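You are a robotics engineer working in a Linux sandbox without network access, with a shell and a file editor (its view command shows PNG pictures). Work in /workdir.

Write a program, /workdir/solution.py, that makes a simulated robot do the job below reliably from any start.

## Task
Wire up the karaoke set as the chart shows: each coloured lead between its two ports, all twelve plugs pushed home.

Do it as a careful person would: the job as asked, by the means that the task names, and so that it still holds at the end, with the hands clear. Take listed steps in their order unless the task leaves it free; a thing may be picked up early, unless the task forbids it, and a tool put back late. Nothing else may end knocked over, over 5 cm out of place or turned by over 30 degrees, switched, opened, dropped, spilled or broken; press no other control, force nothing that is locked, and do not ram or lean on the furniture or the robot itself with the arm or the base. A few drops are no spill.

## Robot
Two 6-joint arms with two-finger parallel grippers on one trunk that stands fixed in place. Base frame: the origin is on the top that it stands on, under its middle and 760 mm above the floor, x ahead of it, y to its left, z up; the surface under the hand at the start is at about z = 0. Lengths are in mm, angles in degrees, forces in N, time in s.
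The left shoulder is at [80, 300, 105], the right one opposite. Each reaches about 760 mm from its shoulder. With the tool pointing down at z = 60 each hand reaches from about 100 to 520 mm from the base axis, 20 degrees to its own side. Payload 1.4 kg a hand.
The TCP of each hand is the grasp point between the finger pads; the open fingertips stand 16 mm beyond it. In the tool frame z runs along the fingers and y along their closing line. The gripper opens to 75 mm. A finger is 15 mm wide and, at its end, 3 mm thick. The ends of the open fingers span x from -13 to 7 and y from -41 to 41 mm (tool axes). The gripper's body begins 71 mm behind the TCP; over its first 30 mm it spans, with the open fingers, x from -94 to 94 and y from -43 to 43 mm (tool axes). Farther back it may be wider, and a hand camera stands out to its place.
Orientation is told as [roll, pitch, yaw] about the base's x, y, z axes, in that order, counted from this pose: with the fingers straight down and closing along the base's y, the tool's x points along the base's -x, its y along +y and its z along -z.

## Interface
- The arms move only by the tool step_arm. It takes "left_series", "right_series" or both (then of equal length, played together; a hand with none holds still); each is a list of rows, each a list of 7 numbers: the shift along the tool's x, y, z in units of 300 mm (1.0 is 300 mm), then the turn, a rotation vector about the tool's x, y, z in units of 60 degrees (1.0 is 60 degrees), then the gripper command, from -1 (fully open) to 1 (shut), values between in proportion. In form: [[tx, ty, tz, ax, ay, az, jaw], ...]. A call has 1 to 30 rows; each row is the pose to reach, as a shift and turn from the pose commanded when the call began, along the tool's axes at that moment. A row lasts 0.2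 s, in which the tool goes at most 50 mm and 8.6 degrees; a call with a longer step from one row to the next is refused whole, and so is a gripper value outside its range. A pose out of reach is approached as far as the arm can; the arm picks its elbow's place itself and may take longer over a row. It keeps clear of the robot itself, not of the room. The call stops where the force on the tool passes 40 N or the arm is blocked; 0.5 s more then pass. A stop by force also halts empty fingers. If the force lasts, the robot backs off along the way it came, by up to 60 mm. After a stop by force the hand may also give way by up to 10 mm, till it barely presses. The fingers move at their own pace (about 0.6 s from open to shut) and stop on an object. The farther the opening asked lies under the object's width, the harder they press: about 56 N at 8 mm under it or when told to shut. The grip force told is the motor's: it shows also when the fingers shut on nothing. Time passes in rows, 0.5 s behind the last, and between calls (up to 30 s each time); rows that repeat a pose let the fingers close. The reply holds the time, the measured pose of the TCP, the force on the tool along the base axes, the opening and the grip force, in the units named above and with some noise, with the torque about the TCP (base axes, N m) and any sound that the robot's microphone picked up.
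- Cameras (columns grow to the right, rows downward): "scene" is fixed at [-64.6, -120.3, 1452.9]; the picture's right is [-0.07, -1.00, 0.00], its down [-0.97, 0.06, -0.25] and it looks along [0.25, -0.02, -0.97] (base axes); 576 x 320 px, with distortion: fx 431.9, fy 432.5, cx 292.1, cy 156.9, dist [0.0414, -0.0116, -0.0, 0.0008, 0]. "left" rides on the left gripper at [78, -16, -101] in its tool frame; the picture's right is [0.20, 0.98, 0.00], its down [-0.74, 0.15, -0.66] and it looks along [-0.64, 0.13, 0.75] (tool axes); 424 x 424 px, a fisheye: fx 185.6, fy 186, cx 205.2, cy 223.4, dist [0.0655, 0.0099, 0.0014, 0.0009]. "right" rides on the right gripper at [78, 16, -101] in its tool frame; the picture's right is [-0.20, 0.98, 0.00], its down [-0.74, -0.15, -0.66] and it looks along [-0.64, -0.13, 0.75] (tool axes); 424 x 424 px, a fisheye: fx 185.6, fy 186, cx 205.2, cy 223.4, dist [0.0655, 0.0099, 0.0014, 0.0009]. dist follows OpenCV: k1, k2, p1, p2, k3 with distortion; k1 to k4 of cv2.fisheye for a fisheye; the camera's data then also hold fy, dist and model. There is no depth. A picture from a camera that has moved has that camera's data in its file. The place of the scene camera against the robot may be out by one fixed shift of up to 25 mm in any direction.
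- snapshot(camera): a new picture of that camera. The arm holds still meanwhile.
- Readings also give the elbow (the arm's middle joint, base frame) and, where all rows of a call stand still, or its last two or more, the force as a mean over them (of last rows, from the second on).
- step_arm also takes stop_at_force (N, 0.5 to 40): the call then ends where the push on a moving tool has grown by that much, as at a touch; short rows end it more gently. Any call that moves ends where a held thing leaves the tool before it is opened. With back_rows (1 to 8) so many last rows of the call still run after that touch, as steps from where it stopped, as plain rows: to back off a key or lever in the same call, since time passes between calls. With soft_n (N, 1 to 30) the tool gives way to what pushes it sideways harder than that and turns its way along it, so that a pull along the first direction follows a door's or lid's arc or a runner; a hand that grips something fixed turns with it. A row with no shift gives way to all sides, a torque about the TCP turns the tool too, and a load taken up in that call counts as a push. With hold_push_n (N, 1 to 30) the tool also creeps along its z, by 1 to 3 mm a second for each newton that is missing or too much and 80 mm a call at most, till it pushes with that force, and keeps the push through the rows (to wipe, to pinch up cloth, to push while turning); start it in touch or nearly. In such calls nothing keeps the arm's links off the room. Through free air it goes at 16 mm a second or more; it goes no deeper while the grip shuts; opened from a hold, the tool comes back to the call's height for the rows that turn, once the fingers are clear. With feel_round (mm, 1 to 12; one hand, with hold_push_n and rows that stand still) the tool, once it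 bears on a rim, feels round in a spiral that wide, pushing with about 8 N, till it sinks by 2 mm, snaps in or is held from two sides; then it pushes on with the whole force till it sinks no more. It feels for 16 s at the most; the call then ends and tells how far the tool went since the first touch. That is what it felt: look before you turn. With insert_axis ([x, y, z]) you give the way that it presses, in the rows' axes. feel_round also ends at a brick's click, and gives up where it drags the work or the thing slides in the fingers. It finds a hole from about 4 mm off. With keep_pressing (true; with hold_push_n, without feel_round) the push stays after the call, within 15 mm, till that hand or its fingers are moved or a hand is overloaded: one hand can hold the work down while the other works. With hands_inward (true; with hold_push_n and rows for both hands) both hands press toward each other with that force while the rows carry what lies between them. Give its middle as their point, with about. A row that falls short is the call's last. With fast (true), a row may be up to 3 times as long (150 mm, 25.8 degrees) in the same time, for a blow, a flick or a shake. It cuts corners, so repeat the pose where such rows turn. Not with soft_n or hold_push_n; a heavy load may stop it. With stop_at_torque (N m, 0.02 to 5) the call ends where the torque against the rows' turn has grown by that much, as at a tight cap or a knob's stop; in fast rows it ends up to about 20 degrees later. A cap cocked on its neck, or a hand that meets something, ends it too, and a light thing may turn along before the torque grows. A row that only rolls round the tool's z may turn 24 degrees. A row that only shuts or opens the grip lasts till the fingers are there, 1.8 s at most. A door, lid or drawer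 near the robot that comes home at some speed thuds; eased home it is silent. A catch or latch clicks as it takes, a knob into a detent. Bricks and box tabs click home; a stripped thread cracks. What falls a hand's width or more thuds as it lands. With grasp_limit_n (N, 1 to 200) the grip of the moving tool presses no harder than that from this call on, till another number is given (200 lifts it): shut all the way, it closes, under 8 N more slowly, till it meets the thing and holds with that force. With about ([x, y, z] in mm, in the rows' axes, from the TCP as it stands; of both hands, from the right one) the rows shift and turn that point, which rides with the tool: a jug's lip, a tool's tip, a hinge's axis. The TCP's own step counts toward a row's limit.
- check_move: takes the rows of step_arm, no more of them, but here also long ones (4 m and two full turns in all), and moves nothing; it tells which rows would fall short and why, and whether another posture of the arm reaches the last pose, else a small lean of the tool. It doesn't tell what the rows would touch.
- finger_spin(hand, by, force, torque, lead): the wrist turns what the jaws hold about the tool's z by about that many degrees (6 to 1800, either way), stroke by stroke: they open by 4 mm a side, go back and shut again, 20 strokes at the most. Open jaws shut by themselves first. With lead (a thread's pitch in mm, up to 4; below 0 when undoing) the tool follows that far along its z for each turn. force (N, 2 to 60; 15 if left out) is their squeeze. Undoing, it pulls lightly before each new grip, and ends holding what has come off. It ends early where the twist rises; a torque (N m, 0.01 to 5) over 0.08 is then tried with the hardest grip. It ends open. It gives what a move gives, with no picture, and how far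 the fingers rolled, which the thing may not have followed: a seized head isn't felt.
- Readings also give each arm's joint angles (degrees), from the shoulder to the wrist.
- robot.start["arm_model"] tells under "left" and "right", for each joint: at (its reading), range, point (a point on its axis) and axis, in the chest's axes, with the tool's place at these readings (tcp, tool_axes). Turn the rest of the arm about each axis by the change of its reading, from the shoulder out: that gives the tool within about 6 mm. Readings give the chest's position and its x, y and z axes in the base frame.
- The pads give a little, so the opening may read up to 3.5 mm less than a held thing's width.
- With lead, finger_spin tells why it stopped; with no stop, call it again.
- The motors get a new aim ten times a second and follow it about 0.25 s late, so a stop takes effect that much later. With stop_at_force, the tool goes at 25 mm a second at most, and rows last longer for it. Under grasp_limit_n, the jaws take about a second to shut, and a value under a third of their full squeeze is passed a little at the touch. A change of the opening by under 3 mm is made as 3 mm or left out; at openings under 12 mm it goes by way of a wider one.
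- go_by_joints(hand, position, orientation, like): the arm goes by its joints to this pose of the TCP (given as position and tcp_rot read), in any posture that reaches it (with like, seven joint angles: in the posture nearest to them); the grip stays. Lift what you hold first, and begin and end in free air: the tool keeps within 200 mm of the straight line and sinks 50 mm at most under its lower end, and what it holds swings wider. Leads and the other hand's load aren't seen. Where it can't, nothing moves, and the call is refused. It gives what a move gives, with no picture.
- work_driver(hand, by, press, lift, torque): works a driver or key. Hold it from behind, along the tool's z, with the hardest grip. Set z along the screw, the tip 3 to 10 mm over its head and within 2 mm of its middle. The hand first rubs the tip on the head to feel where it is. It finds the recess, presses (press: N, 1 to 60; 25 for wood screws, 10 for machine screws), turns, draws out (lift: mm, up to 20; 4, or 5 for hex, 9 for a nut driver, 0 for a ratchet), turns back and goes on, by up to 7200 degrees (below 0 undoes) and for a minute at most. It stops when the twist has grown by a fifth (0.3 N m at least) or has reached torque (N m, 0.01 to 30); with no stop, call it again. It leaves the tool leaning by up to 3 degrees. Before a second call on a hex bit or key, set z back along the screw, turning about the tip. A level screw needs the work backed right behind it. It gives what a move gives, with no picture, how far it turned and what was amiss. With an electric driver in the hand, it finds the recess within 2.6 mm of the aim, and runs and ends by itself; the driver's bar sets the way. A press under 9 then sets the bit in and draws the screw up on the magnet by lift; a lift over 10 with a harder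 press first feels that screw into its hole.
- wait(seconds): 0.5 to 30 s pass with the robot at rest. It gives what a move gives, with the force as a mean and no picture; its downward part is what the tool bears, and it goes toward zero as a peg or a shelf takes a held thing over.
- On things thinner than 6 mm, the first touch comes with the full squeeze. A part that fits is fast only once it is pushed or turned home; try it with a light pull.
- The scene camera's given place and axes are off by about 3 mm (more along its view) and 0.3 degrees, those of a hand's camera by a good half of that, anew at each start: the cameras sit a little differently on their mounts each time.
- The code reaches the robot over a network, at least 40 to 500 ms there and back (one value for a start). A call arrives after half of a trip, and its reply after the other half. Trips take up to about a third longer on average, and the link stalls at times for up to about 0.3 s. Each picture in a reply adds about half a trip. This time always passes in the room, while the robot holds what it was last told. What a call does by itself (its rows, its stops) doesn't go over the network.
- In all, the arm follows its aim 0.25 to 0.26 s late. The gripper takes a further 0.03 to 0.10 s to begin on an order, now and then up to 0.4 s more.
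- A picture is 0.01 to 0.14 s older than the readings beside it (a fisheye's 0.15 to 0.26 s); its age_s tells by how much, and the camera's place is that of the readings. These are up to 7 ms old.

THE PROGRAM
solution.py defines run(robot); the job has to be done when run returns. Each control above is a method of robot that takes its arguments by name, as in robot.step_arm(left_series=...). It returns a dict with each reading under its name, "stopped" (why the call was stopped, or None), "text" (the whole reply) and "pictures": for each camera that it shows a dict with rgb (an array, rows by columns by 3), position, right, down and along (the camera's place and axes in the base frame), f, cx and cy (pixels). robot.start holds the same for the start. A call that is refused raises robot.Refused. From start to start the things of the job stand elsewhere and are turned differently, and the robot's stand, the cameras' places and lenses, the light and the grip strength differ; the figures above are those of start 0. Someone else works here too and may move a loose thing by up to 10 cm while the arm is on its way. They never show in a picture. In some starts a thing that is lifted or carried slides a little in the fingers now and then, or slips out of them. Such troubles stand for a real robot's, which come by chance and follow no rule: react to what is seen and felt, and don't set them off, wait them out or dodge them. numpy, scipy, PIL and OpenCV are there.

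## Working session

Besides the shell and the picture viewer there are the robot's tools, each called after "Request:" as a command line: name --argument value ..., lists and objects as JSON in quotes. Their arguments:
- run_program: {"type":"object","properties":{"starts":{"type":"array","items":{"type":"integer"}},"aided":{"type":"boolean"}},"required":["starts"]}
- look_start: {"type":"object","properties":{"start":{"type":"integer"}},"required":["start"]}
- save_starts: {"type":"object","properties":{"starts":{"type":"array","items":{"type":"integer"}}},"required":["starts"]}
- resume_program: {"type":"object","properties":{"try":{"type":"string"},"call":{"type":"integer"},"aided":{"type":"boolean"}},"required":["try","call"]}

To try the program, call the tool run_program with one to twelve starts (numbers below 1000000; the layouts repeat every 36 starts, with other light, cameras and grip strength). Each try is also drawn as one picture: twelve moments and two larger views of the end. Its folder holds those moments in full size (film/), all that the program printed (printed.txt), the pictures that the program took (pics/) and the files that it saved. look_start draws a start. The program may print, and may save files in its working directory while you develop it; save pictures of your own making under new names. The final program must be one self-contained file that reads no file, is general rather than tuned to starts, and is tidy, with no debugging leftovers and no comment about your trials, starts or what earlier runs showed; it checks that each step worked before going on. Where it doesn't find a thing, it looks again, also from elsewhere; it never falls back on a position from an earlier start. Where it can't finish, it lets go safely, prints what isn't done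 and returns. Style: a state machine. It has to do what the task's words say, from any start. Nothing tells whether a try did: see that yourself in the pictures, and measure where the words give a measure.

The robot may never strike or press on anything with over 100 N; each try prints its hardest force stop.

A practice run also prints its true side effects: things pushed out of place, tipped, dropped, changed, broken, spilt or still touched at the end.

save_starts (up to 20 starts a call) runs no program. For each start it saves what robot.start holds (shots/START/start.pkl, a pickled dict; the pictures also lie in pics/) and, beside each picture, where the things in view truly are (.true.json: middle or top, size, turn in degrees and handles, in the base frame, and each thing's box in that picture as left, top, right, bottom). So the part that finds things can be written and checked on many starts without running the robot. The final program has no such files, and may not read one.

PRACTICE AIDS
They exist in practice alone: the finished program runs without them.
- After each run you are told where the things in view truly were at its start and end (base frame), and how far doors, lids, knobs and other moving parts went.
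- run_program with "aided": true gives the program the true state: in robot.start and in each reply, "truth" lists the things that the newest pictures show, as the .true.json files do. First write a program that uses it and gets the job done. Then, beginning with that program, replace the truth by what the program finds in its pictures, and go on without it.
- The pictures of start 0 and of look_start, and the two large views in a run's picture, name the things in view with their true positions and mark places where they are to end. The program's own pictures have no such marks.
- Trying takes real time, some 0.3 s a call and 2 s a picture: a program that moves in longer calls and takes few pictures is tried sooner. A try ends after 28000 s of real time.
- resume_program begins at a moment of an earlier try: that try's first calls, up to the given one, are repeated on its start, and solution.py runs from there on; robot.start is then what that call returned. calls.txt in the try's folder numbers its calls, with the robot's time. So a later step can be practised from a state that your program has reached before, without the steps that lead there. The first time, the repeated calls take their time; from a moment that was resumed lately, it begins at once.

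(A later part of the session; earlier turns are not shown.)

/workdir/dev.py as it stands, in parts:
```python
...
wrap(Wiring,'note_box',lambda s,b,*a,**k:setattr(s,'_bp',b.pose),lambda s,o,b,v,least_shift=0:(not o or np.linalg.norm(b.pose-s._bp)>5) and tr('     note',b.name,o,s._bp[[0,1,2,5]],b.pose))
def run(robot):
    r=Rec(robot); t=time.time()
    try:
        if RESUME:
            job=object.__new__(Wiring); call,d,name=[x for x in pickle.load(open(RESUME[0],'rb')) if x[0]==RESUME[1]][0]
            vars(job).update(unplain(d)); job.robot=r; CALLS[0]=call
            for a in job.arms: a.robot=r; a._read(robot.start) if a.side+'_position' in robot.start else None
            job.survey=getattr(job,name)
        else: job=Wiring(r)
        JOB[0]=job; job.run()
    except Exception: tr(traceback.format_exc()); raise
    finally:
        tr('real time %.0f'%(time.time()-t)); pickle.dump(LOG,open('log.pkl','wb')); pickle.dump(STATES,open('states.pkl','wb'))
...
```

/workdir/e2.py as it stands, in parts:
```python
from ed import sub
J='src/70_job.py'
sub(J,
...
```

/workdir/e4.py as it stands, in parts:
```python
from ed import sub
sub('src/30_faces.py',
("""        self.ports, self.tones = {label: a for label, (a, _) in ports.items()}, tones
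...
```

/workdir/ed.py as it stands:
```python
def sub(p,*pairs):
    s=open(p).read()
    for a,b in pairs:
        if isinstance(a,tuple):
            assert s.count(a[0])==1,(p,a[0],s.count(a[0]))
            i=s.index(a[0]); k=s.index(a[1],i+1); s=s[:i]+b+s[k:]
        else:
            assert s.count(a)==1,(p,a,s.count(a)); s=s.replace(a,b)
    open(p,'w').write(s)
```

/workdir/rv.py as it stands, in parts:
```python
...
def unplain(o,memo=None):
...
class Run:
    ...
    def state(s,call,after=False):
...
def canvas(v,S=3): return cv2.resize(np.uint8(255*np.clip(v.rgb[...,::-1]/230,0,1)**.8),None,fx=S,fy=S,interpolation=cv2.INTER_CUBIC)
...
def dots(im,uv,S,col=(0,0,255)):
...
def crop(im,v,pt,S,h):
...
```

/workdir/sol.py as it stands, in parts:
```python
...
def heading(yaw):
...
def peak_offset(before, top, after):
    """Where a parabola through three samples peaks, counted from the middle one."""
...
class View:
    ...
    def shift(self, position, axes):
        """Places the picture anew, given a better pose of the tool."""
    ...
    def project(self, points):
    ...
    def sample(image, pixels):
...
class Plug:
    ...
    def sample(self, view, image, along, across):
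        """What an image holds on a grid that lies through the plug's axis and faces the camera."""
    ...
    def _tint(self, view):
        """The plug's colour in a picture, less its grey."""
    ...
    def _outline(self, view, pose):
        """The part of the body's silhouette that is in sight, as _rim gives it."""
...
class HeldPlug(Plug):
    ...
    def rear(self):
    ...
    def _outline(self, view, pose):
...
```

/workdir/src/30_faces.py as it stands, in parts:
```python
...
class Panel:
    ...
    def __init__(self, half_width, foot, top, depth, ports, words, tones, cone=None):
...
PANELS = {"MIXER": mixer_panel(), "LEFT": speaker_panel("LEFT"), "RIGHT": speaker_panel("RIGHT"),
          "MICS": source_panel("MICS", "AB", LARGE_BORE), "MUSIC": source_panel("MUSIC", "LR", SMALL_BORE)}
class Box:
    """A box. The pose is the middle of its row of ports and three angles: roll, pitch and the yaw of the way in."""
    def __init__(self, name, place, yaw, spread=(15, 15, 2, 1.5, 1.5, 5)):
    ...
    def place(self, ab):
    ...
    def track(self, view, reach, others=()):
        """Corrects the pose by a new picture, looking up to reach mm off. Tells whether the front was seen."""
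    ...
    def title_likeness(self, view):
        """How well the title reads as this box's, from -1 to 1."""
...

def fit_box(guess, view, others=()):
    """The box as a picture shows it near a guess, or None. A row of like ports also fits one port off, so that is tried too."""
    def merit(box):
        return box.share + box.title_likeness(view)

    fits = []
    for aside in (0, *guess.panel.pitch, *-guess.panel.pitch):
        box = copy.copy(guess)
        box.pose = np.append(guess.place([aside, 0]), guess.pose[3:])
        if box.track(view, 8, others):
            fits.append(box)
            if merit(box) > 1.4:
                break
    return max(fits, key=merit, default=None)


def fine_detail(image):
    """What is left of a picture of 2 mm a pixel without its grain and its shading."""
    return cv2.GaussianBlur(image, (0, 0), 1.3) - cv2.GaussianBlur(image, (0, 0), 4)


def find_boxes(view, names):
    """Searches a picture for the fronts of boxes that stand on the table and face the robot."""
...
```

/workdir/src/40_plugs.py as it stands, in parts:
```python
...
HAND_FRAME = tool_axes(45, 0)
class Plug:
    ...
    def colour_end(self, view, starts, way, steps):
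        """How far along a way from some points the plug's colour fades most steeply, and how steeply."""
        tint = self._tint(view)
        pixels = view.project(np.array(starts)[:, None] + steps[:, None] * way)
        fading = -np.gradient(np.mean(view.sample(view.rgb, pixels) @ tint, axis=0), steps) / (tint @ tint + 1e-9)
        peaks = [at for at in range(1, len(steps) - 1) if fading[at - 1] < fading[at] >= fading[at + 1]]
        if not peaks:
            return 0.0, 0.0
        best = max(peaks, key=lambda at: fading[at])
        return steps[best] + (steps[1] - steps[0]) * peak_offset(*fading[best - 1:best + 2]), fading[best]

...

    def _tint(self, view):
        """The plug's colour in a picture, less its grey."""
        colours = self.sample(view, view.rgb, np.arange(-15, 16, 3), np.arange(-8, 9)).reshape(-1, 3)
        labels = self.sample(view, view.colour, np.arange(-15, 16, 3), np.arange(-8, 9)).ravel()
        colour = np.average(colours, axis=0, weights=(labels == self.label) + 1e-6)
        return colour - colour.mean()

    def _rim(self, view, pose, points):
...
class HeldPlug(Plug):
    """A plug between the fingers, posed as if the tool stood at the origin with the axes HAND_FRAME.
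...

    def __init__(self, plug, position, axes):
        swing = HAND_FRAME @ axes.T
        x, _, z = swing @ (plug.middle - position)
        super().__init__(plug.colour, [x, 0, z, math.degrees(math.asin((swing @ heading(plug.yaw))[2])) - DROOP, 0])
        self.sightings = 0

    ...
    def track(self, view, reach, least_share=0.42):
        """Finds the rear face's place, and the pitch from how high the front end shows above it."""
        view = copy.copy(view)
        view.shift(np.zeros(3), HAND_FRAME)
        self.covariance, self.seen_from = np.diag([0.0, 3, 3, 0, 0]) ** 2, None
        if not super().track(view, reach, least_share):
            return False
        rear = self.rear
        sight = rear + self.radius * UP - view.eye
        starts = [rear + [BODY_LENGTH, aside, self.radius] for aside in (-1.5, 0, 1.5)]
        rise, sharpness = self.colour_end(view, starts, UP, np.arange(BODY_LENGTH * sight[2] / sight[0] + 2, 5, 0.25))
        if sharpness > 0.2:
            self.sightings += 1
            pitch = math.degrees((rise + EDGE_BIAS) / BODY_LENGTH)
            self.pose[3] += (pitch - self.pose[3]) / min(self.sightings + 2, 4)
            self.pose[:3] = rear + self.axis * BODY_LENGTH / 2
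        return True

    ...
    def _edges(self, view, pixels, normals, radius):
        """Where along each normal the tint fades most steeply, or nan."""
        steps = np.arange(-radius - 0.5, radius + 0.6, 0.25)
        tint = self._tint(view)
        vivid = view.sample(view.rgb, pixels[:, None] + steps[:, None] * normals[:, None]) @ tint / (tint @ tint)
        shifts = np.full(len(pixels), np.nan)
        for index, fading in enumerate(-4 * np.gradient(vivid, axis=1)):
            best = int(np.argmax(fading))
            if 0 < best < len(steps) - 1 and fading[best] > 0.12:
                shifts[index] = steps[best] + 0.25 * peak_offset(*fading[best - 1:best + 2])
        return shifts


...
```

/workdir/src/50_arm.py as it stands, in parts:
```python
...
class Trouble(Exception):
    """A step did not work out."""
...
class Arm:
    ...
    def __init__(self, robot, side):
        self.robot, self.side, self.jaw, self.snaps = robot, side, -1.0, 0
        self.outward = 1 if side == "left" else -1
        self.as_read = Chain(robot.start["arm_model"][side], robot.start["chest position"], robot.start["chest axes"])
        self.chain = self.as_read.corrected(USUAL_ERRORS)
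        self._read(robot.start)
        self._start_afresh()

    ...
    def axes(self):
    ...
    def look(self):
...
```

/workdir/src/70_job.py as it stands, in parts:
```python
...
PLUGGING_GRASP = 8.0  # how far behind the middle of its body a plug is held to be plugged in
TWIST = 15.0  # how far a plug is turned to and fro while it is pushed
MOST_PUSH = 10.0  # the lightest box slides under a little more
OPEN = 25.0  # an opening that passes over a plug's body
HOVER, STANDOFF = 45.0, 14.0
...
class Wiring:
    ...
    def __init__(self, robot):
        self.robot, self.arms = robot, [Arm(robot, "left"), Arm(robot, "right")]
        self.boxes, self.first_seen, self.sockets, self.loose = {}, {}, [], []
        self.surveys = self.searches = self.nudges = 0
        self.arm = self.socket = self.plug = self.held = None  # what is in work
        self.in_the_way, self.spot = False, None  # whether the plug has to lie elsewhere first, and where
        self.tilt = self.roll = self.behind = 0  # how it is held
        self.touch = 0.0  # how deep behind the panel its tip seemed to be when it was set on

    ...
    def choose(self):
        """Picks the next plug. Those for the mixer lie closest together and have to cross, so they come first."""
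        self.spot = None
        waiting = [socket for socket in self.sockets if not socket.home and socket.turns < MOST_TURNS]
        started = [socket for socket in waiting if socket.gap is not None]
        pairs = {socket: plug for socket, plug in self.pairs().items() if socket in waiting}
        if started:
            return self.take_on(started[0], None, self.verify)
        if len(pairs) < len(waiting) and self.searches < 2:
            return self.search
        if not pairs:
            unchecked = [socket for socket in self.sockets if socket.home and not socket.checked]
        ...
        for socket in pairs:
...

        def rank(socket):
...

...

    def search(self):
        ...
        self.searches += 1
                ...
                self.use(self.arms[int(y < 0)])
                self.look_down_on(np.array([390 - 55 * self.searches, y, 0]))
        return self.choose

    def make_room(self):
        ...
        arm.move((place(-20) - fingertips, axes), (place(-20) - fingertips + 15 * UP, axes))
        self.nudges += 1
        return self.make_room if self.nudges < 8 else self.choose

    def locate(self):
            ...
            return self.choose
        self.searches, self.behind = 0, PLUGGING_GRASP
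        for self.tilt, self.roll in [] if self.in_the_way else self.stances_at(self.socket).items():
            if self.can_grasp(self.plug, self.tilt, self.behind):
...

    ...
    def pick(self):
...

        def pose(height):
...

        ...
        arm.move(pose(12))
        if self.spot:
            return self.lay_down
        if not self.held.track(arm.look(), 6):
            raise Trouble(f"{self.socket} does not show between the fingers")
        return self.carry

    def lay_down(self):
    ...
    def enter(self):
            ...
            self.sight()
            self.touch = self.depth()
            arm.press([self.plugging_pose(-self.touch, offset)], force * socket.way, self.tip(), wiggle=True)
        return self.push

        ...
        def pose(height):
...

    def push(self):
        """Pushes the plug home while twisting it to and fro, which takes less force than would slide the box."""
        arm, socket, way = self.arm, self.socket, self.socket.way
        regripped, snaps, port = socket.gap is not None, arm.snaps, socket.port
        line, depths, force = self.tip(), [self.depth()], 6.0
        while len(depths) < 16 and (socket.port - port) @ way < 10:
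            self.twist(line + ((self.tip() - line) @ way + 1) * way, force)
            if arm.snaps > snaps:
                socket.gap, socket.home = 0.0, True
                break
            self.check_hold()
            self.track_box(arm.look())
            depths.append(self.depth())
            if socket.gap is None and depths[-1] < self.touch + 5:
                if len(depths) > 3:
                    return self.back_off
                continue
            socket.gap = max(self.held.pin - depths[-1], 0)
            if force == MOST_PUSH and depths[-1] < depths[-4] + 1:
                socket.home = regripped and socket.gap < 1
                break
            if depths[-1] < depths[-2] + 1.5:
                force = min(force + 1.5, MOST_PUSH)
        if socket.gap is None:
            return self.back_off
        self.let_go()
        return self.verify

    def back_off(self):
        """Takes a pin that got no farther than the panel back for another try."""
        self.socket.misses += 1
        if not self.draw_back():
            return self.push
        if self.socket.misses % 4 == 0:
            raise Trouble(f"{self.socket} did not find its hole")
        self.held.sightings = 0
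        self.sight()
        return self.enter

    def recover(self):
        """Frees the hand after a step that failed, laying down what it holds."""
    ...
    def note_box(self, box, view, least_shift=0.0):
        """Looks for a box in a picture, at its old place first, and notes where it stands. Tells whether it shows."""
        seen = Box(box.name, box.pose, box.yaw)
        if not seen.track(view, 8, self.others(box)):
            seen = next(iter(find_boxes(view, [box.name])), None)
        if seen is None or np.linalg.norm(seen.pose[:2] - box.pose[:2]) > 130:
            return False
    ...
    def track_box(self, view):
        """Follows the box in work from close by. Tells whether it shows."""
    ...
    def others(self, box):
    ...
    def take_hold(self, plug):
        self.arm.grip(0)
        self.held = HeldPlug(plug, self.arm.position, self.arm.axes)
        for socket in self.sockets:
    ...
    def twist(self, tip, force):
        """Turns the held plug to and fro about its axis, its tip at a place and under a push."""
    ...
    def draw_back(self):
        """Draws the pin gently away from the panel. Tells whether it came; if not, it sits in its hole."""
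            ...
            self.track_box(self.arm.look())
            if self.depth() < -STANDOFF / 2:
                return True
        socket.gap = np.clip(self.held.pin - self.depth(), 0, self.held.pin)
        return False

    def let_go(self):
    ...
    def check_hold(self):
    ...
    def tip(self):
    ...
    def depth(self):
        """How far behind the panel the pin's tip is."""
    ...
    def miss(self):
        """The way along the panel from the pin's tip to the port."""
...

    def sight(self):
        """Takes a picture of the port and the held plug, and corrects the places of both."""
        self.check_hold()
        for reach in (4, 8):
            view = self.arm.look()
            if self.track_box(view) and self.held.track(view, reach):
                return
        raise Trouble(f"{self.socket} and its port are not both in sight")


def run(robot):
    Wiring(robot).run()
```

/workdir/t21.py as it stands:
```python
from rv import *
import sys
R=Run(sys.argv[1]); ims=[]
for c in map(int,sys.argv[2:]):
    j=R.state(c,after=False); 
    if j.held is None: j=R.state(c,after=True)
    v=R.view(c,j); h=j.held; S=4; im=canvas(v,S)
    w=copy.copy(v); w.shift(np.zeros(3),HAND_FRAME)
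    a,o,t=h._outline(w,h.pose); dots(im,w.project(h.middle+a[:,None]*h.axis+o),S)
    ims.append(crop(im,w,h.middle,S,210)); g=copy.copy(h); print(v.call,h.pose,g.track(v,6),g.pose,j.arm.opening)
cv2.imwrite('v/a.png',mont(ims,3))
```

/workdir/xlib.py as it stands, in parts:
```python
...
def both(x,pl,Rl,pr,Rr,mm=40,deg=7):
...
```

View /workdir/v/a.png

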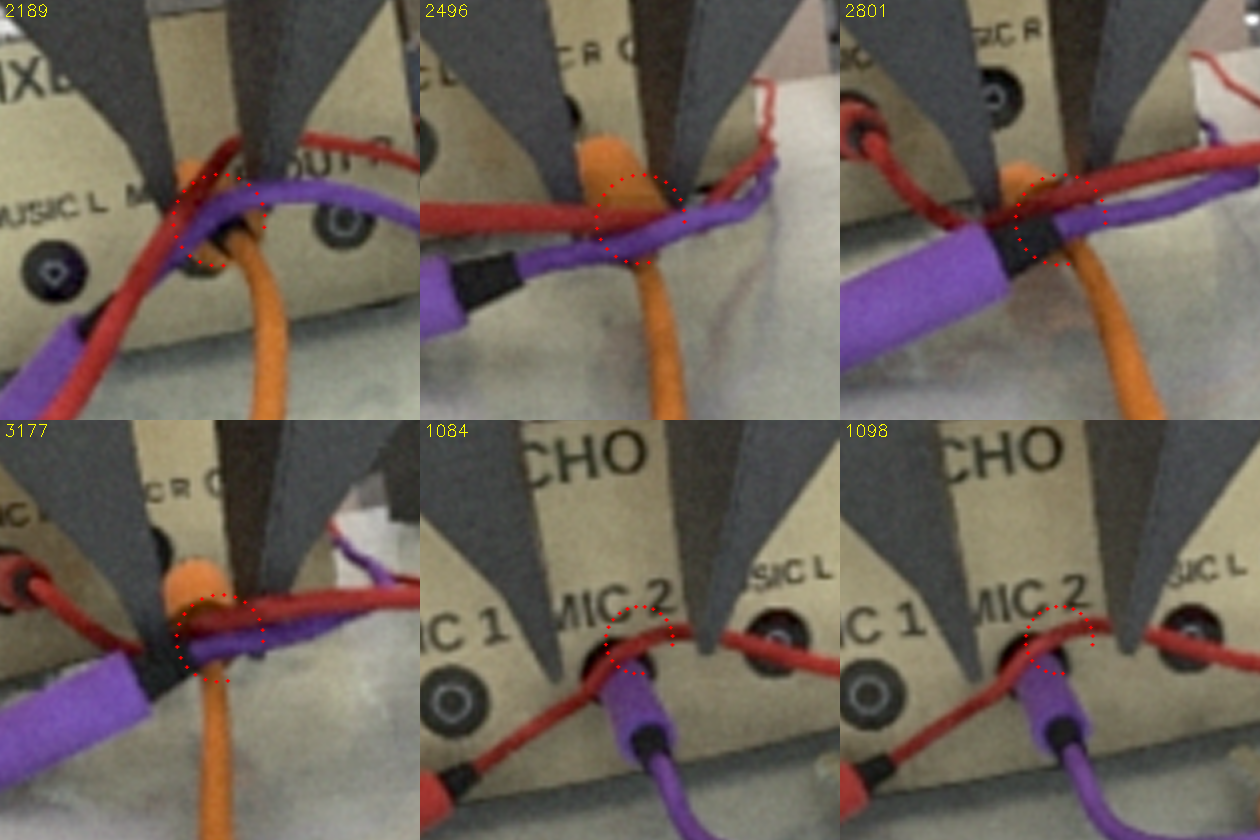

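```bash
cd /workdir && cp -r src old/src_v4 && cat > e5.py <<'EOF'
from ed import sub
sub('src/30_faces.py',
(("def fit_box(","def fine_detail"),
'''def fit_box(guess, view, others=()):
    """The box as a picture shows it near a guess, or None. A row of like ports also fits one port off, so that is tried too."""
    def merit(box):
        return box.share + box.title_likeness(view) - np.linalg.norm(box.pose[:2] - guess.pose[:2]) / 200

    fits = []
    for reach, aside in product((8, 16), (0, *guess.panel.pitch, *-guess.panel.pitch)):
        box = copy.copy(guess)
        box.pose = np.append(guess.place([aside, 0]), guess.pose[3:])
        if box.track(view, reach, others):
            fits.append(box)
            if merit(box) > 1.2:
                break
    return max(fits, key=merit, default=None)


'''))
sub('src/40_plugs.py',
("""    def __init__(self, plug, position, axes):
        swing = HAND_FRAME @ axes.T
        x, _, z = swing @ (plug.middle - position)
        super().__init__(plug.colour, [x, 0, z,""","""    def __init__(self, plug, position, axes, aside):
        swing = HAND_FRAME @ axes.T
        x, _, z = swing @ (plug.middle - position)
        super().__init__(plug.colour, [x, aside, z,"""),
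("fading[best] > 0.12","fading[best] > 0.08"))
sub('src/50_arm.py',
("""        self.outward = 1 if side == "left" else -1
""","""        self.outward = 1 if side == "left" else -1
        self.grip_middle = 0.0  # how far aside its camera shows a plug that lies midway between the fingers
"""))
sub('src/70_job.py',
("""MOST_PUSH = 10.0  # the lightest box slides under a little more
""","""LEAST_PUSH, FIRST_PUSH, MOST_PUSH = 4.0, 6.0, 10.0  # a box slides under 6 to 15 N
MOST_MISS = 9.0  # how far off its port a pin that sits in the hole can seem to be
"""),
("""        self.surveys = self.searches = self.nudges = 0
""","""        self.surveys = self.searches = self.nudges = 0
        self.most_push = dict.fromkeys(PANELS, MOST_PUSH)  # lowered for a box once it has slid
"""),
("""        if len(pairs) < len(waiting) and self.searches < 2:
            return self.search
""","""        if len(pairs) == len(waiting):
            self.searches = 0
        elif self.searches < (2 if pairs else 5):
            return self.search
"""),
("np.array([390 - 55 * self.searches, y, 0])","np.array([280 + 55 * (self.searches % 2), y, 0])"),
("""        self.nudges += 1
""","""        box.pose += [*(0.7 * stroke * heading(box.yaw - 45 * side)), 0, 0, side * stroke / 2.7]
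        self.nudges += 1
"""),
("        self.searches, self.behind = 0, PLUGGING_GRASP\n","        self.behind = PLUGGING_GRASP\n"),
("""        if self.spot:
            return self.lay_down
        if not self.held.track(arm.look(), 6):
            raise Trouble(f"{self.socket} does not show between the fingers")
        return self.carry
""","""        return self.lay_down if self.spot else self.carry
"""),
("            self.touch = self.depth()\n","            self.touch = max(self.depth(), 1)\n"),
(("    def push(self):","    def recover(self):"),
'''    def push(self):
        """Pushes the plug home while twisting it to and fro, which takes less force than would slide the box."""
        arm, socket, way = self.arm, self.socket, self.socket.way
        regripped, snaps, name = socket.gap is not None, arm.snaps, socket.box.name
        line, depths, force = self.tip(), [self.depth()], FIRST_PUSH
        first_stand = stand = socket.port @ way
        while len(depths) < 20 and stand < first_stand + 12 and depths[-1] < self.held.pin + 6:
            force = min(force, self.most_push[name])
            self.twist(line + ((self.tip() - line) @ way + 1) * way, force)
            if arm.snaps > snaps:
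                socket.gap, socket.home = 0.0, True
                break
            self.check_hold()
            self.track_box(arm.look())
            depths.append(self.depth())
            if socket.port @ way > stand + 4:
                stand, self.most_push[name] = socket.port @ way, max(force - 1, LEAST_PUSH)
            if np.linalg.norm(self.miss()) > MOST_MISS:
                return self.back_off
            if socket.gap is None and depths[-1] < self.touch + 5:
                if len(depths) > 3:
                    break
                continue
            socket.gap = max(self.held.pin - depths[-1], 0)
            if force == self.most_push[name] and len(depths) > 4 and depths[-1] < depths[-4] + 1:
                socket.home = regripped and socket.gap < 1
                break
            force += depths[-1] < depths[-2] + 1.2
        if socket.gap is None:
            return self.back_off
        self.let_go()
        return self.verify

    def back_off(self):
        """Takes a pin that seems to have missed its hole back for another try."""
        self.socket.misses += 1
        if self.socket.misses % 4 == 0:
            raise Trouble(f"{self.socket} did not find its hole")
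        if not self.draw_back():
            return self.push
        self.held.sightings = 0
        self.sight()
        return self.enter

'''),
("""        seen = Box(box.name, box.pose, box.yaw)
        if not seen.track(view, 8, self.others(box)):
            seen = next(iter(find_boxes(view, [box.name])), None)
""","""        seen = fit_box(Box(box.name, box.pose, box.yaw), view, self.others(box))
        if seen is None or (np.linalg.norm(seen.pose[:2] - box.pose[:2]) > 10 and max(seen.share, seen.title_likeness(view)) < 0.75):
            seen = next(iter(find_boxes(view, [box.name])), None)
"""),
("HeldPlug(plug, self.arm.position, self.arm.axes)","HeldPlug(plug, self.arm.position, self.arm.axes, self.arm.grip_middle)"),
("""            if self.depth() < -STANDOFF / 2:
                return True
""","""            if self.depth() < -STANDOFF / 2:
                socket.gap = None
                return True
"""),
(("    def sight(self):","def run(robot)"),
'''    def sight(self):
        """Takes a picture of the port and the held plug, and corrects the places of both.

        Other cords may cover the plug. Its last known place will do if it was seen lately or has been picked up anew."""
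        self.check_hold()
        for reach in (4, 8):
            view = self.arm.look()
            box_shows = self.track_box(view)
            if self.held.track(view, reach) and box_shows:
                self.arm.grip_middle = self.held.pose[1]
                return
        if not box_shows or not (self.held.sightings or self.socket.troubles):
            raise Trouble(f"{self.socket} and its port are not both in sight")


'''))
EOF
python e5.py && ./build.sh dev.py && python chk.py && python t21.py 038_start29 185 2283 && python t26.py 038_start29 MICS 58 61 64 442 818 821
```

```text
undefined set()
unused set()
attrs set()
unused defs {'__str__'}
185 [17.1  0.  -9.6 -2.2  0. ] False [17.1  0.  -9.6 -2.2  0. ] 13.1
2283 [15.3  0.  -9.5 -2.5  0. ] False [15.3  0.  -9.5 -2.5  0. ] 10.6
58 [420.   79.3  28.1   0.2   2.9   1.9] fit (array([432.1,  91.1,  28.8,  -0. ,   0.3,  -7.3]), np.float64(0.8), 0.0) find []
61 [420.   79.3  28.1   0.2   2.9   1.9] fit (array([433.4,  92.5,  28.4,  -0.2,   0.2,  -7.2]), np.float64(0.8), 0.0) find []
64 [426.   91.6  32.6   3.4  -1.6   1.2] fit (array([432.3,  92. ,  29. ,  -0.1,   0.1,  -7.4]), np.float64(0.86), np.float64(0.94)) find [(array([432.7,  92.3,  28.7,  -0.1,   0.2,  -7.4]), np.float64(0.86), np.float64(0.94))]
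442 [426.   91.6  32.6   3.4  -1.6   1.2] fit (array([429.3, 104.4,  30.3,   0.4,  -0.4,  -9.9]), np.float64(0.83), np.float64(0.93)) find [(array([428.5, 103.6,  31.1,   0.4,  -0.5, -10. ]), np.float64(0.83), np.float64(0.93))]
818 [431.4 100.6  28.1  -0.5   1.3 -11.1] fit (array([443.7,  89.4,  28.7,  -0.3,   0.1,  -2.5]), np.float64(0.83), np.float64(0.96)) find [(array([444.1,  89.4,  28.3,   0.2,   0.3,  -1.8]), np.float64(0.83), np.float64(0.96))]
821 [444.8  88.5  28.   -0.1   0.5  -2. ] fit (array([444.7,  88.5,  28. ,  -0.3,   0.4,  -2.4]), np.float64(0.86), np.float64(0.95)) find [(array([444.9,  88.4,  27.9,  -0.1,   0.6,  -2. ]), np.float64(0.86), np.float64(0.95))]
```

```bash
cd /workdir && cat > t27.py <<'EOF'
from rv import *
import sys
R=Run('038_start29'); c=2283
j=R.state(c,after=True); v=R.view(c,j); h=j.held
w=copy.copy(v); w.shift(np.zeros(3),HAND_FRAME)
print(h._tint(w))
E=HeldPlug._edges
def e(s,view,p,n,r):
    o=E(s,view,p,n,r); print(r,o); return o
HeldPlug._edges=e
for y in (0,2):
    g=copy.deepcopy(h); g.pose[1]=y; print(g.track(v,6),g.pose)
S=12
im=canvas(v,S); a,o,t=h._outline(w,h.pose); dots(im,w.project(h.middle+a[:,None]*h.axis+o),S)
cv2.imwrite('v/a.png',crop(im,w,h.middle,S,300))
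EOF
python t27.py
```

```text
[ 21.7  -9.5 -12.2]
6 [-2.9 -1.2 -0.8 -5.6 -6.3 -5.3 -5.6 -5.6 -4.4 -4.9 -5.2 -4.7 -5.  -5.  -4.9 -5.5 -4.7 -2.9 -1.3  3.6]
3 [ nan  nan  nan -2.8 -2.2  0.7  3.  -3.2 -1.7 -0.8 -1.7 -1.6 -2.2  nan -3.2 -2.4 -2.4 -1.3  1.4  2.1]
2 [ nan  2.   nan  nan  nan  0.2  1.7  nan -1.8 -0.7  0.2  0.3 -0.3 -1.3 -1.9 -0.9 -0.2  2.1  nan  nan]
False [15.3  0.  -9.5 -2.5  0. ]
6 [-1.7 -1.6 -1.2 -2.2 -0.9 -2.  -1.5  nan -6.3 -5.9  3.5 -5.4 -5.6 -5.5 -4.3 -3.5 -3.5 -0.2  1.5  nan]
3 [ 2.1  nan -0.3  nan  nan -2.3  0.2  0.2  2.1  nan -1.8 -0.9 -0.4 -0.3 -0.8 -0.6  0.3  nan  3.   nan]
2 [ 1.6  nan  nan  nan  nan -2.2 -0.5  0.5  nan -2.  -1.4 -0.3  0.1  0.2 -0.1  0.   1.   2.   nan  nan]
False [15.3  2.  -9.5 -2.5  0. ]
```

View /workdir/v/a.png

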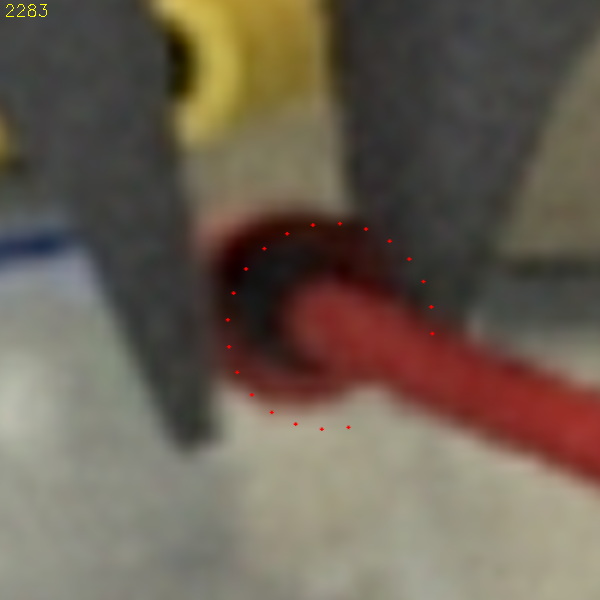

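```bash
cd /workdir && cat > t28.py <<'EOF'
from rv import *
import sys
old=HeldPlug._edges
def mk(cap,pen,thr):
    def _edges(self, view, pixels, normals, radius):
        steps = np.arange(-radius - 0.5, radius + 0.6, 0.25)
        tint = self._tint(view)
        vivid = view.sample(view.rgb, pixels[:, None] + steps[:, None] * normals[:, None]) @ tint / (tint @ tint)
        shifts = np.full(len(pixels), np.nan)
        for index, fading in enumerate(-4 * np.gradient(vivid, axis=1)):
            peaks = [at for at in range(1, len(steps) - 1) if max(fading[at - 1], fading[at + 1], thr) < fading[at]]
            if peaks:
                best = max(peaks, key=lambda at: min(fading[at], cap) - pen * abs(steps[at]))
                shifts[index] = steps[best] + 0.25 * peak_offset(*fading[best - 1:best + 2])
        return shifts
    return _edges
V={'old':old,'a':mk(.2,.02,.08),'b':mk(.15,.02,.06),'c':mk(.25,.015,.08)}
res={k:[] for k in V}
for name in sys.argv[1:]:
    R=Run(name)
    for (c,d,n),(e,_,_) in zip(R.S,R.S[1:]):
        if n!='enter': continue
        j=object.__new__(Wiring); vars(j).update(unplain(d)); j2=R.state(e,after=True)
        ks=[k for k in R.snaps if c<=k<=e][:3]
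        for k in ks:
            v=R.view(k,j); 
            for key,f in V.items():
                HeldPlug._edges=f; out=[]
                for dy,dz,reach in ((0,0,4),(2,0,4),(-2,1.5,4),(0,-2.5,4),(2,3,8),(-2,-3,8)):
                    g=copy.deepcopy(j.held); g.pose[1]+=dy; g.pose[2]+=dz; ok=g.track(v,reach); out.append(g.rear[1:] if ok else [np.nan]*2)
                res[key].append((np.array(out)-j.held.rear[1:]))
for k,r in res.items():
    r=np.array(r); d=np.linalg.norm(r-r[:,:1],axis=2)
    print(k,len(r),'fail',np.isnan(r[...,0]).sum(0),'off>0.8',(d>0.8).sum(0),'rms to run',np.round(np.sqrt(np.nanmean(r[:,0]**2,0)),2).tolist())
EOF
(python t28.py 038_start29 > o1.txt & python t28.py 038_start18 036_start10 > o2.txt; wait); cat o1.txt o2.txt
```

```text
old 57 fail [1 0 0 0 9 3] off>0.8 [0 4 1 4 5 6] rms to run [0.33, 0.34]
a 57 fail [0 0 0 0 2 1] off>0.8 [ 0  6 12 20 38 35] rms to run [0.22, 0.29]
b 57 fail [0 0 0 0 0 1] off>0.8 [ 0  6 12 32 43 44] rms to run [0.2, 0.31]
c 57 fail [0 0 0 0 9 1] off>0.8 [ 0  1  6 16 26 27] rms to run [0.22, 0.32]
old 72 fail [0 0 0 0 0 8] off>0.8 [0 1 0 1 2 0] rms to run [0.21, 0.19]
a 72 fail [0 0 0 0 0 1] off>0.8 [ 0  4 10 19 51 29] rms to run [0.17, 0.21]
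b 72 fail [0 0 0 0 0 1] off>0.8 [ 0 11 15 30 61 38] rms to run [0.18, 0.22]
c 72 fail [0 0 0 0 2 0] off>0.8 [ 0  2  4 13 28 19] rms to run [0.2, 0.22]
```

```bash
cd /workdir && cat > t28.py <<'EOF'
from rv import *
import sys
old=HeldPlug.track
def mk(cap,r2):
    def track(self, view, reach, least_share=0.42):
        v = copy.copy(view); v.shift(np.zeros(3), HAND_FRAME)
        tint = self._tint(v); vivid = v.rgb @ np.float32(tint / (tint @ tint))
        _, offsets, _ = self._outline(v, self.pose)
        shifts = np.array(list(product([0], *[np.arange(-0.75 * reach, 0.76 * reach, 0.5)] * 2)))
        inner, outer = (v.sample(vivid, v.project(self.rear + shifts[:, None] + offsets * (1 + side * 0.7 / self.radius))) for side in (-1, 1))
        keep=self.pose.copy()
        self.pose[:3] += shifts[np.clip(inner - outer, 0, cap).sum(axis=1).argmax()]
        ok=old(self,view,r2)
        if not ok: self.pose=keep
        return ok
    return track
V={'old':old,'a':mk(.25,2),'b':mk(.15,2),'c':mk(.4,2)}
res={k:[] for k in V}
for name in sys.argv[1:]:
    R=Run(name)
    for (c,d,n),(e,_,_) in zip(R.S,R.S[1:]):
        if n!='enter': continue
        j=object.__new__(Wiring); vars(j).update(unplain(d)); j2=R.state(e,after=True)
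        ks=[k for k in R.snaps if c<=k<=e][:3]
        for k in ks:
            v=R.view(k,j); 
            for key,f in V.items():
                out=[]
                for dy,dz,reach in ((0,0,4),(2,0,4),(-2,1.5,4),(0,-2.5,4),(2,3,8),(-2,-3,8)):
                    g=copy.deepcopy(j.held); g.pose[1]+=dy; g.pose[2]+=dz; ok=f(g,v,reach); out.append(g.rear[1:] if ok else [np.nan]*2)
                res[key].append((np.array(out)-j.held.rear[1:]))
for k,r in res.items():
    r=np.array(r); d=np.linalg.norm(r-r[:,:1],axis=2)
    print(k,len(r),'fail',np.isnan(r[...,0]).sum(0),'off>0.8',(d>0.8).sum(0),'rms to run',np.round(np.sqrt(np.nanmean(r[:,0]**2,0)),2).tolist())
if '038_start29' in sys.argv:
  for c in (185,2283):
    j=R.state(c,after=True); v=R.view(c,j)
    for key,f in V.items():
        g=copy.deepcopy(j.held); print(c,key,f(g,v,4),g.pose)
EOF
(python t28.py 038_start29 > o1.txt & python t28.py 038_start18 036_start10 > o2.txt; wait); cat o1.txt o2.txt
```

```text
old 57 fail [1 0 0 0 9 3] off>0.8 [0 4 1 4 5 6] rms to run [0.33, 0.34]
a 57 fail [1 1 3 1 1 1] off>0.8 [0 1 2 2 2 1] rms to run [0.32, 0.36]
b 57 fail [1 1 3 1 1 1] off>0.8 [0 0 0 2 1 1] rms to run [0.33, 0.36]
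c 57 fail [0 1 1 1 0 1] off>0.8 [0 1 1 1 1 2] rms to run [0.34, 0.39]
185 old False [17.1  0.  -9.6 -2.2  0. ]
185 a True [17.1  2.4 -6.7 -2.2  0. ]
185 b True [17.1  2.4 -6.7 -2.2  0. ]
185 c True [17.1  2.4 -6.7 -2.2  0. ]
2283 old True [ 15.3  -0.4 -12.7  -2.5   0. ]
2283 a True [15.3  1.8 -7.8 -2.5  0. ]
2283 b True [15.3  1.6 -7.8 -2.5  0. ]
2283 c True [15.3  1.8 -7.8 -2.5  0. ]
old 72 fail [0 0 0 0 0 8] off>0.8 [0 1 0 1 2 0] rms to run [0.21, 0.19]
a 72 fail [0 0 0 0 0 0] off>0.8 [0 0 0 0 0 0] rms to run [0.21, 0.2]
b 72 fail [0 1 0 0 0 0] off>0.8 [0 0 0 0 0 0] rms to run [0.21, 0.2]
c 72 fail [0 0 0 0 0 0] off>0.8 [0 0 0 0 0 0] rms to run [0.22, 0.21]
```

```bash
cd /workdir && cat > e6.py <<'EOF'
from ed import sub
sub('src/40_plugs.py',
("""        view.shift(np.zeros(3), HAND_FRAME)
        self.covariance, self.seen_from = np.diag([0.0, 3, 3, 0, 0]) ** 2, None
        if not super().track(view, reach, least_share):
            return False
""","""        view.shift(np.zeros(3), HAND_FRAME)
        before, self.covariance, self.seen_from = self.pose, np.diag([0.0, 3, 3, 0, 0]) ** 2, None
        shifts = np.array(list(product([0], *[np.arange(-reach, reach + 0.1, 0.5)] * 2)))
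        vivid, ring = self._vividness(view), self._outline(view, before)[1]
        inner, outer = (view.sample(vivid, view.project(self.rear + shifts[:, None] + ring * (1 + margin / self.radius)))
                        for margin in (-0.7, 0.7))
        self.pose = before + [*shifts[np.clip(inner - outer, 0, 0.3).sum(axis=1).argmax()], 0, 0]
        if not super().track(view, 2, least_share):
            self.pose = before
            return False
"""),
('''        """Finds the rear face's place, and the pitch from how high the front end shows above it."""
''','''        """Finds the rear face, up to reach mm off, and the pitch from how high the front end shows above it."""
'''),
("""        tint = self._tint(view)
        vivid = view.sample(view.rgb, pixels[:, None] + steps[:, None] * normals[:, None]) @ tint / (tint @ tint)
""","""        vivid = view.sample(self._vividness(view), pixels[:, None] + steps[:, None] * normals[:, None])
"""),
("""        tint = self._tint(view)
        vivid = view.rgb @ np.float32(tint / (tint @ tint))

""","""        vivid = self._vividness(view)

"""),
("""        tint = self._tint(view)
        pixels = view.project(np.array(starts)[:, None] + steps[:, None] * way)
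        fading = -np.gradient(np.mean(view.sample(view.rgb, pixels) @ tint, axis=0), steps) / (tint @ tint + 1e-9)
""","""        pixels = view.project(np.array(starts)[:, None] + steps[:, None] * way)
        fading = -np.gradient(view.sample(self._vividness(view), pixels).mean(axis=0), steps)
"""),
('''    def _tint(self, view):
        """The plug's colour in a picture, less its grey."""
''','''    def _vividness(self, view):
        """How much of the plug's colour each pixel has: 0 where it is grey, about 1 on the plug."""
'''),
("""        return colour - colour.mean()
""","""        tint = colour - colour.mean()
        return view.rgb @ np.float32(tint / (tint @ tint + 1e-3))
"""))
sub('src/70_job.py',("        for reach in (4, 8):\n            view = self.arm.look()\n            box_shows","        for reach in (4, 7):\n            view = self.arm.look()\n            box_shows"))
EOF
python e6.py && ./build.sh dev.py && python chk.py && python t21.py 038_start29 185 2283 1223 146 2496 2801 3177
```

```text
undefined set()
unused set()
attrs set()
unused defs {'__str__'}
185 [17.1  0.  -9.6 -2.2  0. ] True [17.1  2.4 -6.6 -2.2  0. ] 13.1
2283 [15.3  0.  -9.5 -2.5  0. ] True [15.3  1.8 -7.8 -2.5  0. ] 10.6
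1223 [ 13.9   1.4 -11.3  -2.9  -0. ] True [ 13.9   1.5 -11.3  -3.   -0. ] 10.2
146 [15.9  1.9 -9.1 -2.8 -0. ] True [15.9  1.3 -9.9 -2.8 -0. ] 13.1
2496 [ 10.2   0.  -11.9  -3.6   0. ] False [ 10.2   0.  -11.9  -3.6   0. ] 13.4
2801 [  7.3   0.  -14.9  -4.6   0. ] False [  7.3   0.  -14.9  -4.6   0. ] 13.4
3177 [13.2  0.  -9.9 -2.8  0. ] True [13.2  2.8 -2.9 -2.8 -0. ] 13.4
```

```bash
cd /workdir && cat > t29.py <<'EOF'
from rv import *
import sys
def foreign(h,v):
    w=copy.copy(v); w.shift(np.zeros(3),HAND_FRAME); ring=h._outline(w,h.pose)[1]
    l=w.sample(w.colour,w.project(h.rear+np.array([.6,.8])[:,None,None]*ring)); return np.mean((l>0)&(l!=h.label))
for name in ['038_start29','038_start18','036_start10']:
    R=Run(name); o=[]
    for (c,d,n) in R.S:
        if n!='push': continue
        j=object.__new__(Wiring); vars(j).update(unplain(d))
        o.append('%s%.2f'%(j.held.colour[0],foreign(j.held,R.view(c,j))))
    print(name,*o)
R=Run('038_start29')
for c in (185,2189,2496,2801,3177):
    j=R.state(c,after=True); print(c,foreign(j.held,R.view(c,j)))
EOF
python t29.py
```

```text
038_start29 y0.00 o0.00 o0.00 o0.00 o0.00 b0.00 r0.00 r0.00 r0.00 r0.00 p0.00 p0.00 r0.00 r0.00 o0.00 g0.00 y0.00 b0.00 g0.00 r0.00
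038_start18 y0.00 r0.00 p0.00 o0.00 b0.00 g0.00 p0.00 g0.00 r0.00 y0.00 o0.00 b0.00
036_start10 y0.00 o0.00 r0.00 p0.00 b0.00 g0.00 p0.00 g0.00 r0.00 y0.00 o0.00 b0.00
185 0.35
2189 0.6
2496 0.5
2801 0.575
3177 0.625
```

```bash
cd /workdir && cat > e7.py <<'EOF'
from ed import sub
sub('src/40_plugs.py',
("""        vivid, ring = self._vividness(view), self._outline(view, before)[1]
""","""        vivid, ring = self._vividness(view), self._outline(view, before)[1]
        labels = view.sample(view.colour, view.project(self.rear + np.array([0.6 * ring, 0.8 * ring])))
        if np.mean((labels > 0) & (labels != self.label)) > 0.3:
            return False
"""))
sub('src/70_job.py',("for reach in (4, 7):","for reach in (4, 6):"))
EOF
python e7.py && ./build.sh dev.py && python chk.py && python t21.py 038_start29 185 2283 1223 3177
```

```text
undefined set()
unused set()
attrs set()
unused defs {'__str__'}
185 [17.1  0.  -9.6 -2.2  0. ] False [17.1  0.  -9.6 -2.2  0. ] 13.1
2283 [15.3  0.  -9.5 -2.5  0. ] True [15.3  1.8 -7.8 -2.5  0. ] 10.6
1223 [ 13.9   1.4 -11.3  -2.9  -0. ] True [ 13.9   1.5 -11.3  -3.   -0. ] 10.2
3177 [13.2  0.  -9.9 -2.8  0. ] False [13.2  0.  -9.9 -2.8  0. ] 13.4
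```

Request:
run_program --starts '[65,43]'

```text
start 65: the program ran to its end; ended at 1343 s after 817 calls; force stops 0; side effects: none; picture: runs/039_start65/film.png
truly, at the start (base frame, mm): blue lead middle [142.0, 117.0, 3.0]; blue plug middle [228.0, -111.0, 8.0], turned -94.0 degrees; blue plug middle [262.0, 328.0, 8.0], turned -94.0 degrees; yellow lead middle [185.0, 108.0, 3.0]; yellow plug middle [271.0, -70.0, 8.0], turned -91.0 degrees; yellow plug middle [275.0, 285.0, 8.0], turned -91.0 degrees; green lead middle [244.0, 128.0, 3.0]; green plug middle [288.0, -19.0, 8.0], turned -102.0 degrees; green plug middle [344.0, 245.0, 8.0], turned -102.0 degrees; purple lead middle [194.0, -398.0, 2.0]; purple plug middle [254.0, -260.0, 6.0], turned -87.0 degrees; purple plug middle [266.0, -530.0, 6.0], turned -87.0 degrees; red lead middle [177.0, -398.0, 2.0]; red plug middle [256.0, -220.0, 6.0], turned -90.0 degrees; red plug middle [258.0, -575.0, 6.0], turned -90.0 degrees; orange lead middle [141.0, -404.0, 3.0]
truly, at the end (base frame, mm): blue lead middle [239.0, 114.0, 10.0]; blue plug middle [345.0, -45.0, 30.0], turned -91.0 degrees; blue plug middle [432.0, 237.0, 30.0], turned -91.0 degrees; yellow lead middle [251.0, 33.0, 11.0]; yellow plug middle [344.0, -85.0, 30.0], turned -91.0 degrees; yellow plug middle [411.0, 107.0, 30.0], turned -88.0 degrees; green lead middle [276.0, -28.0, 19.0]; green plug middle [343.0, -126.0, 30.0], turned -91.0 degrees; green plug middle [412.0, 47.0, 30.0], turned -89.0 degrees; purple lead middle [367.0, -253.0, 29.0]; purple plug middle [335.0, -165.0, 30.0], turned -91.0 degrees; purple plug middle [540.0, -287.0, 30.0], turned -79.0 degrees; red lead middle [343.0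, -312.0, 13.0]; red plug middle [333.0, -205.0, 30.0], turned -91.0 degrees; red plug middle [551.0, -347.0, 30.0], turned -78.0 degrees; orange lead middle [246.0, -388.0, 10.0]

start 43: the program ran to its end; ended at 1685 s after 1098 calls; force stops 0; side effects: none; picture: runs/039_start43/film.png
truly, at the start (base frame, mm): blue lead middle [199.0, 419.0, 3.0]; blue plug middle [259.0, 193.0, 8.0], turned -94.0 degrees; blue plug middle [323.0, 630.0, 8.0], turned -94.0 degrees; yellow lead middle [191.0, 411.0, 3.0]; yellow plug middle [292.0, 236.0, 8.0], turned -91.0 degrees; yellow plug middle [279.0, 583.0, 8.0], turned -92.0 degrees; green lead middle [276.0, 468.0, 3.0]; green plug middle [326.0, 322.0, 8.0], turned -99.0 degrees; green plug middle [370.0, 589.0, 8.0], turned -99.0 degrees; purple lead middle [201.0, -79.0, 4.0]; purple plug middle [301.0, 27.0, 6.0], turned -111.0 degrees; purple plug middle [227.0, -236.0, 6.0], turned -117.0 degrees; red lead middle [204.0, -102.0, 2.0]; red plug middle [282.0, 75.0, 6.0], turned -90.0 degrees; red plug middle [282.0, -280.0, 6.0], turned -90.0 degrees; orange lead middle [112.0, -124.0, 3.0]
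truly, at the end (base frame, mm): blue lead middle [247.0, 417.0, 9.0]; blue plug middle [339.0, 253.0, 30.0], turned -90.0 degrees; blue plug middle [430.0, 542.0, 30.0], turned -95.0 degrees; yellow lead middle [259.0, 333.0, 15.0]; yellow plug middle [339.0, 213.0, 30.0], turned -90.0 degrees; yellow plug middle [431.0, 403.0, 30.0], turned -89.0 degrees; green lead middle [288.0, 275.0, 15.0]; green plug middle [337.0, 173.0, 30.0], turned -90.0 degrees; green plug middle [432.0, 344.0, 30.0], turned -90.0 degrees; purple lead middle [271.0, 19.0, 11.0]; purple plug middle [330.0, 133.0, 30.0], turned -91.0 degrees; purple plug middle [380.0, -57.0, 6.0], turned -63.0 degrees; red lead middle [322.0, -28.0, 11.0]; red plug middle [330.0, 93.0, 30.0], turned -90.0 degrees; red plug middle [512.0, -48.0, 30.0], turned -69.0 degrees; orange lead middle [243.0, -105.0, 10.0]
While at 'make_room': the left arm cannot reach [ 310. -113.  134.]
While at 'make_room': the left arm cannot reach [ 310. -113.  134.]
While at 'enter': the blue plug for LEFT IN and its port are not both in sight
Not done: the purple plug for MUSIC L is not plugged in.
```

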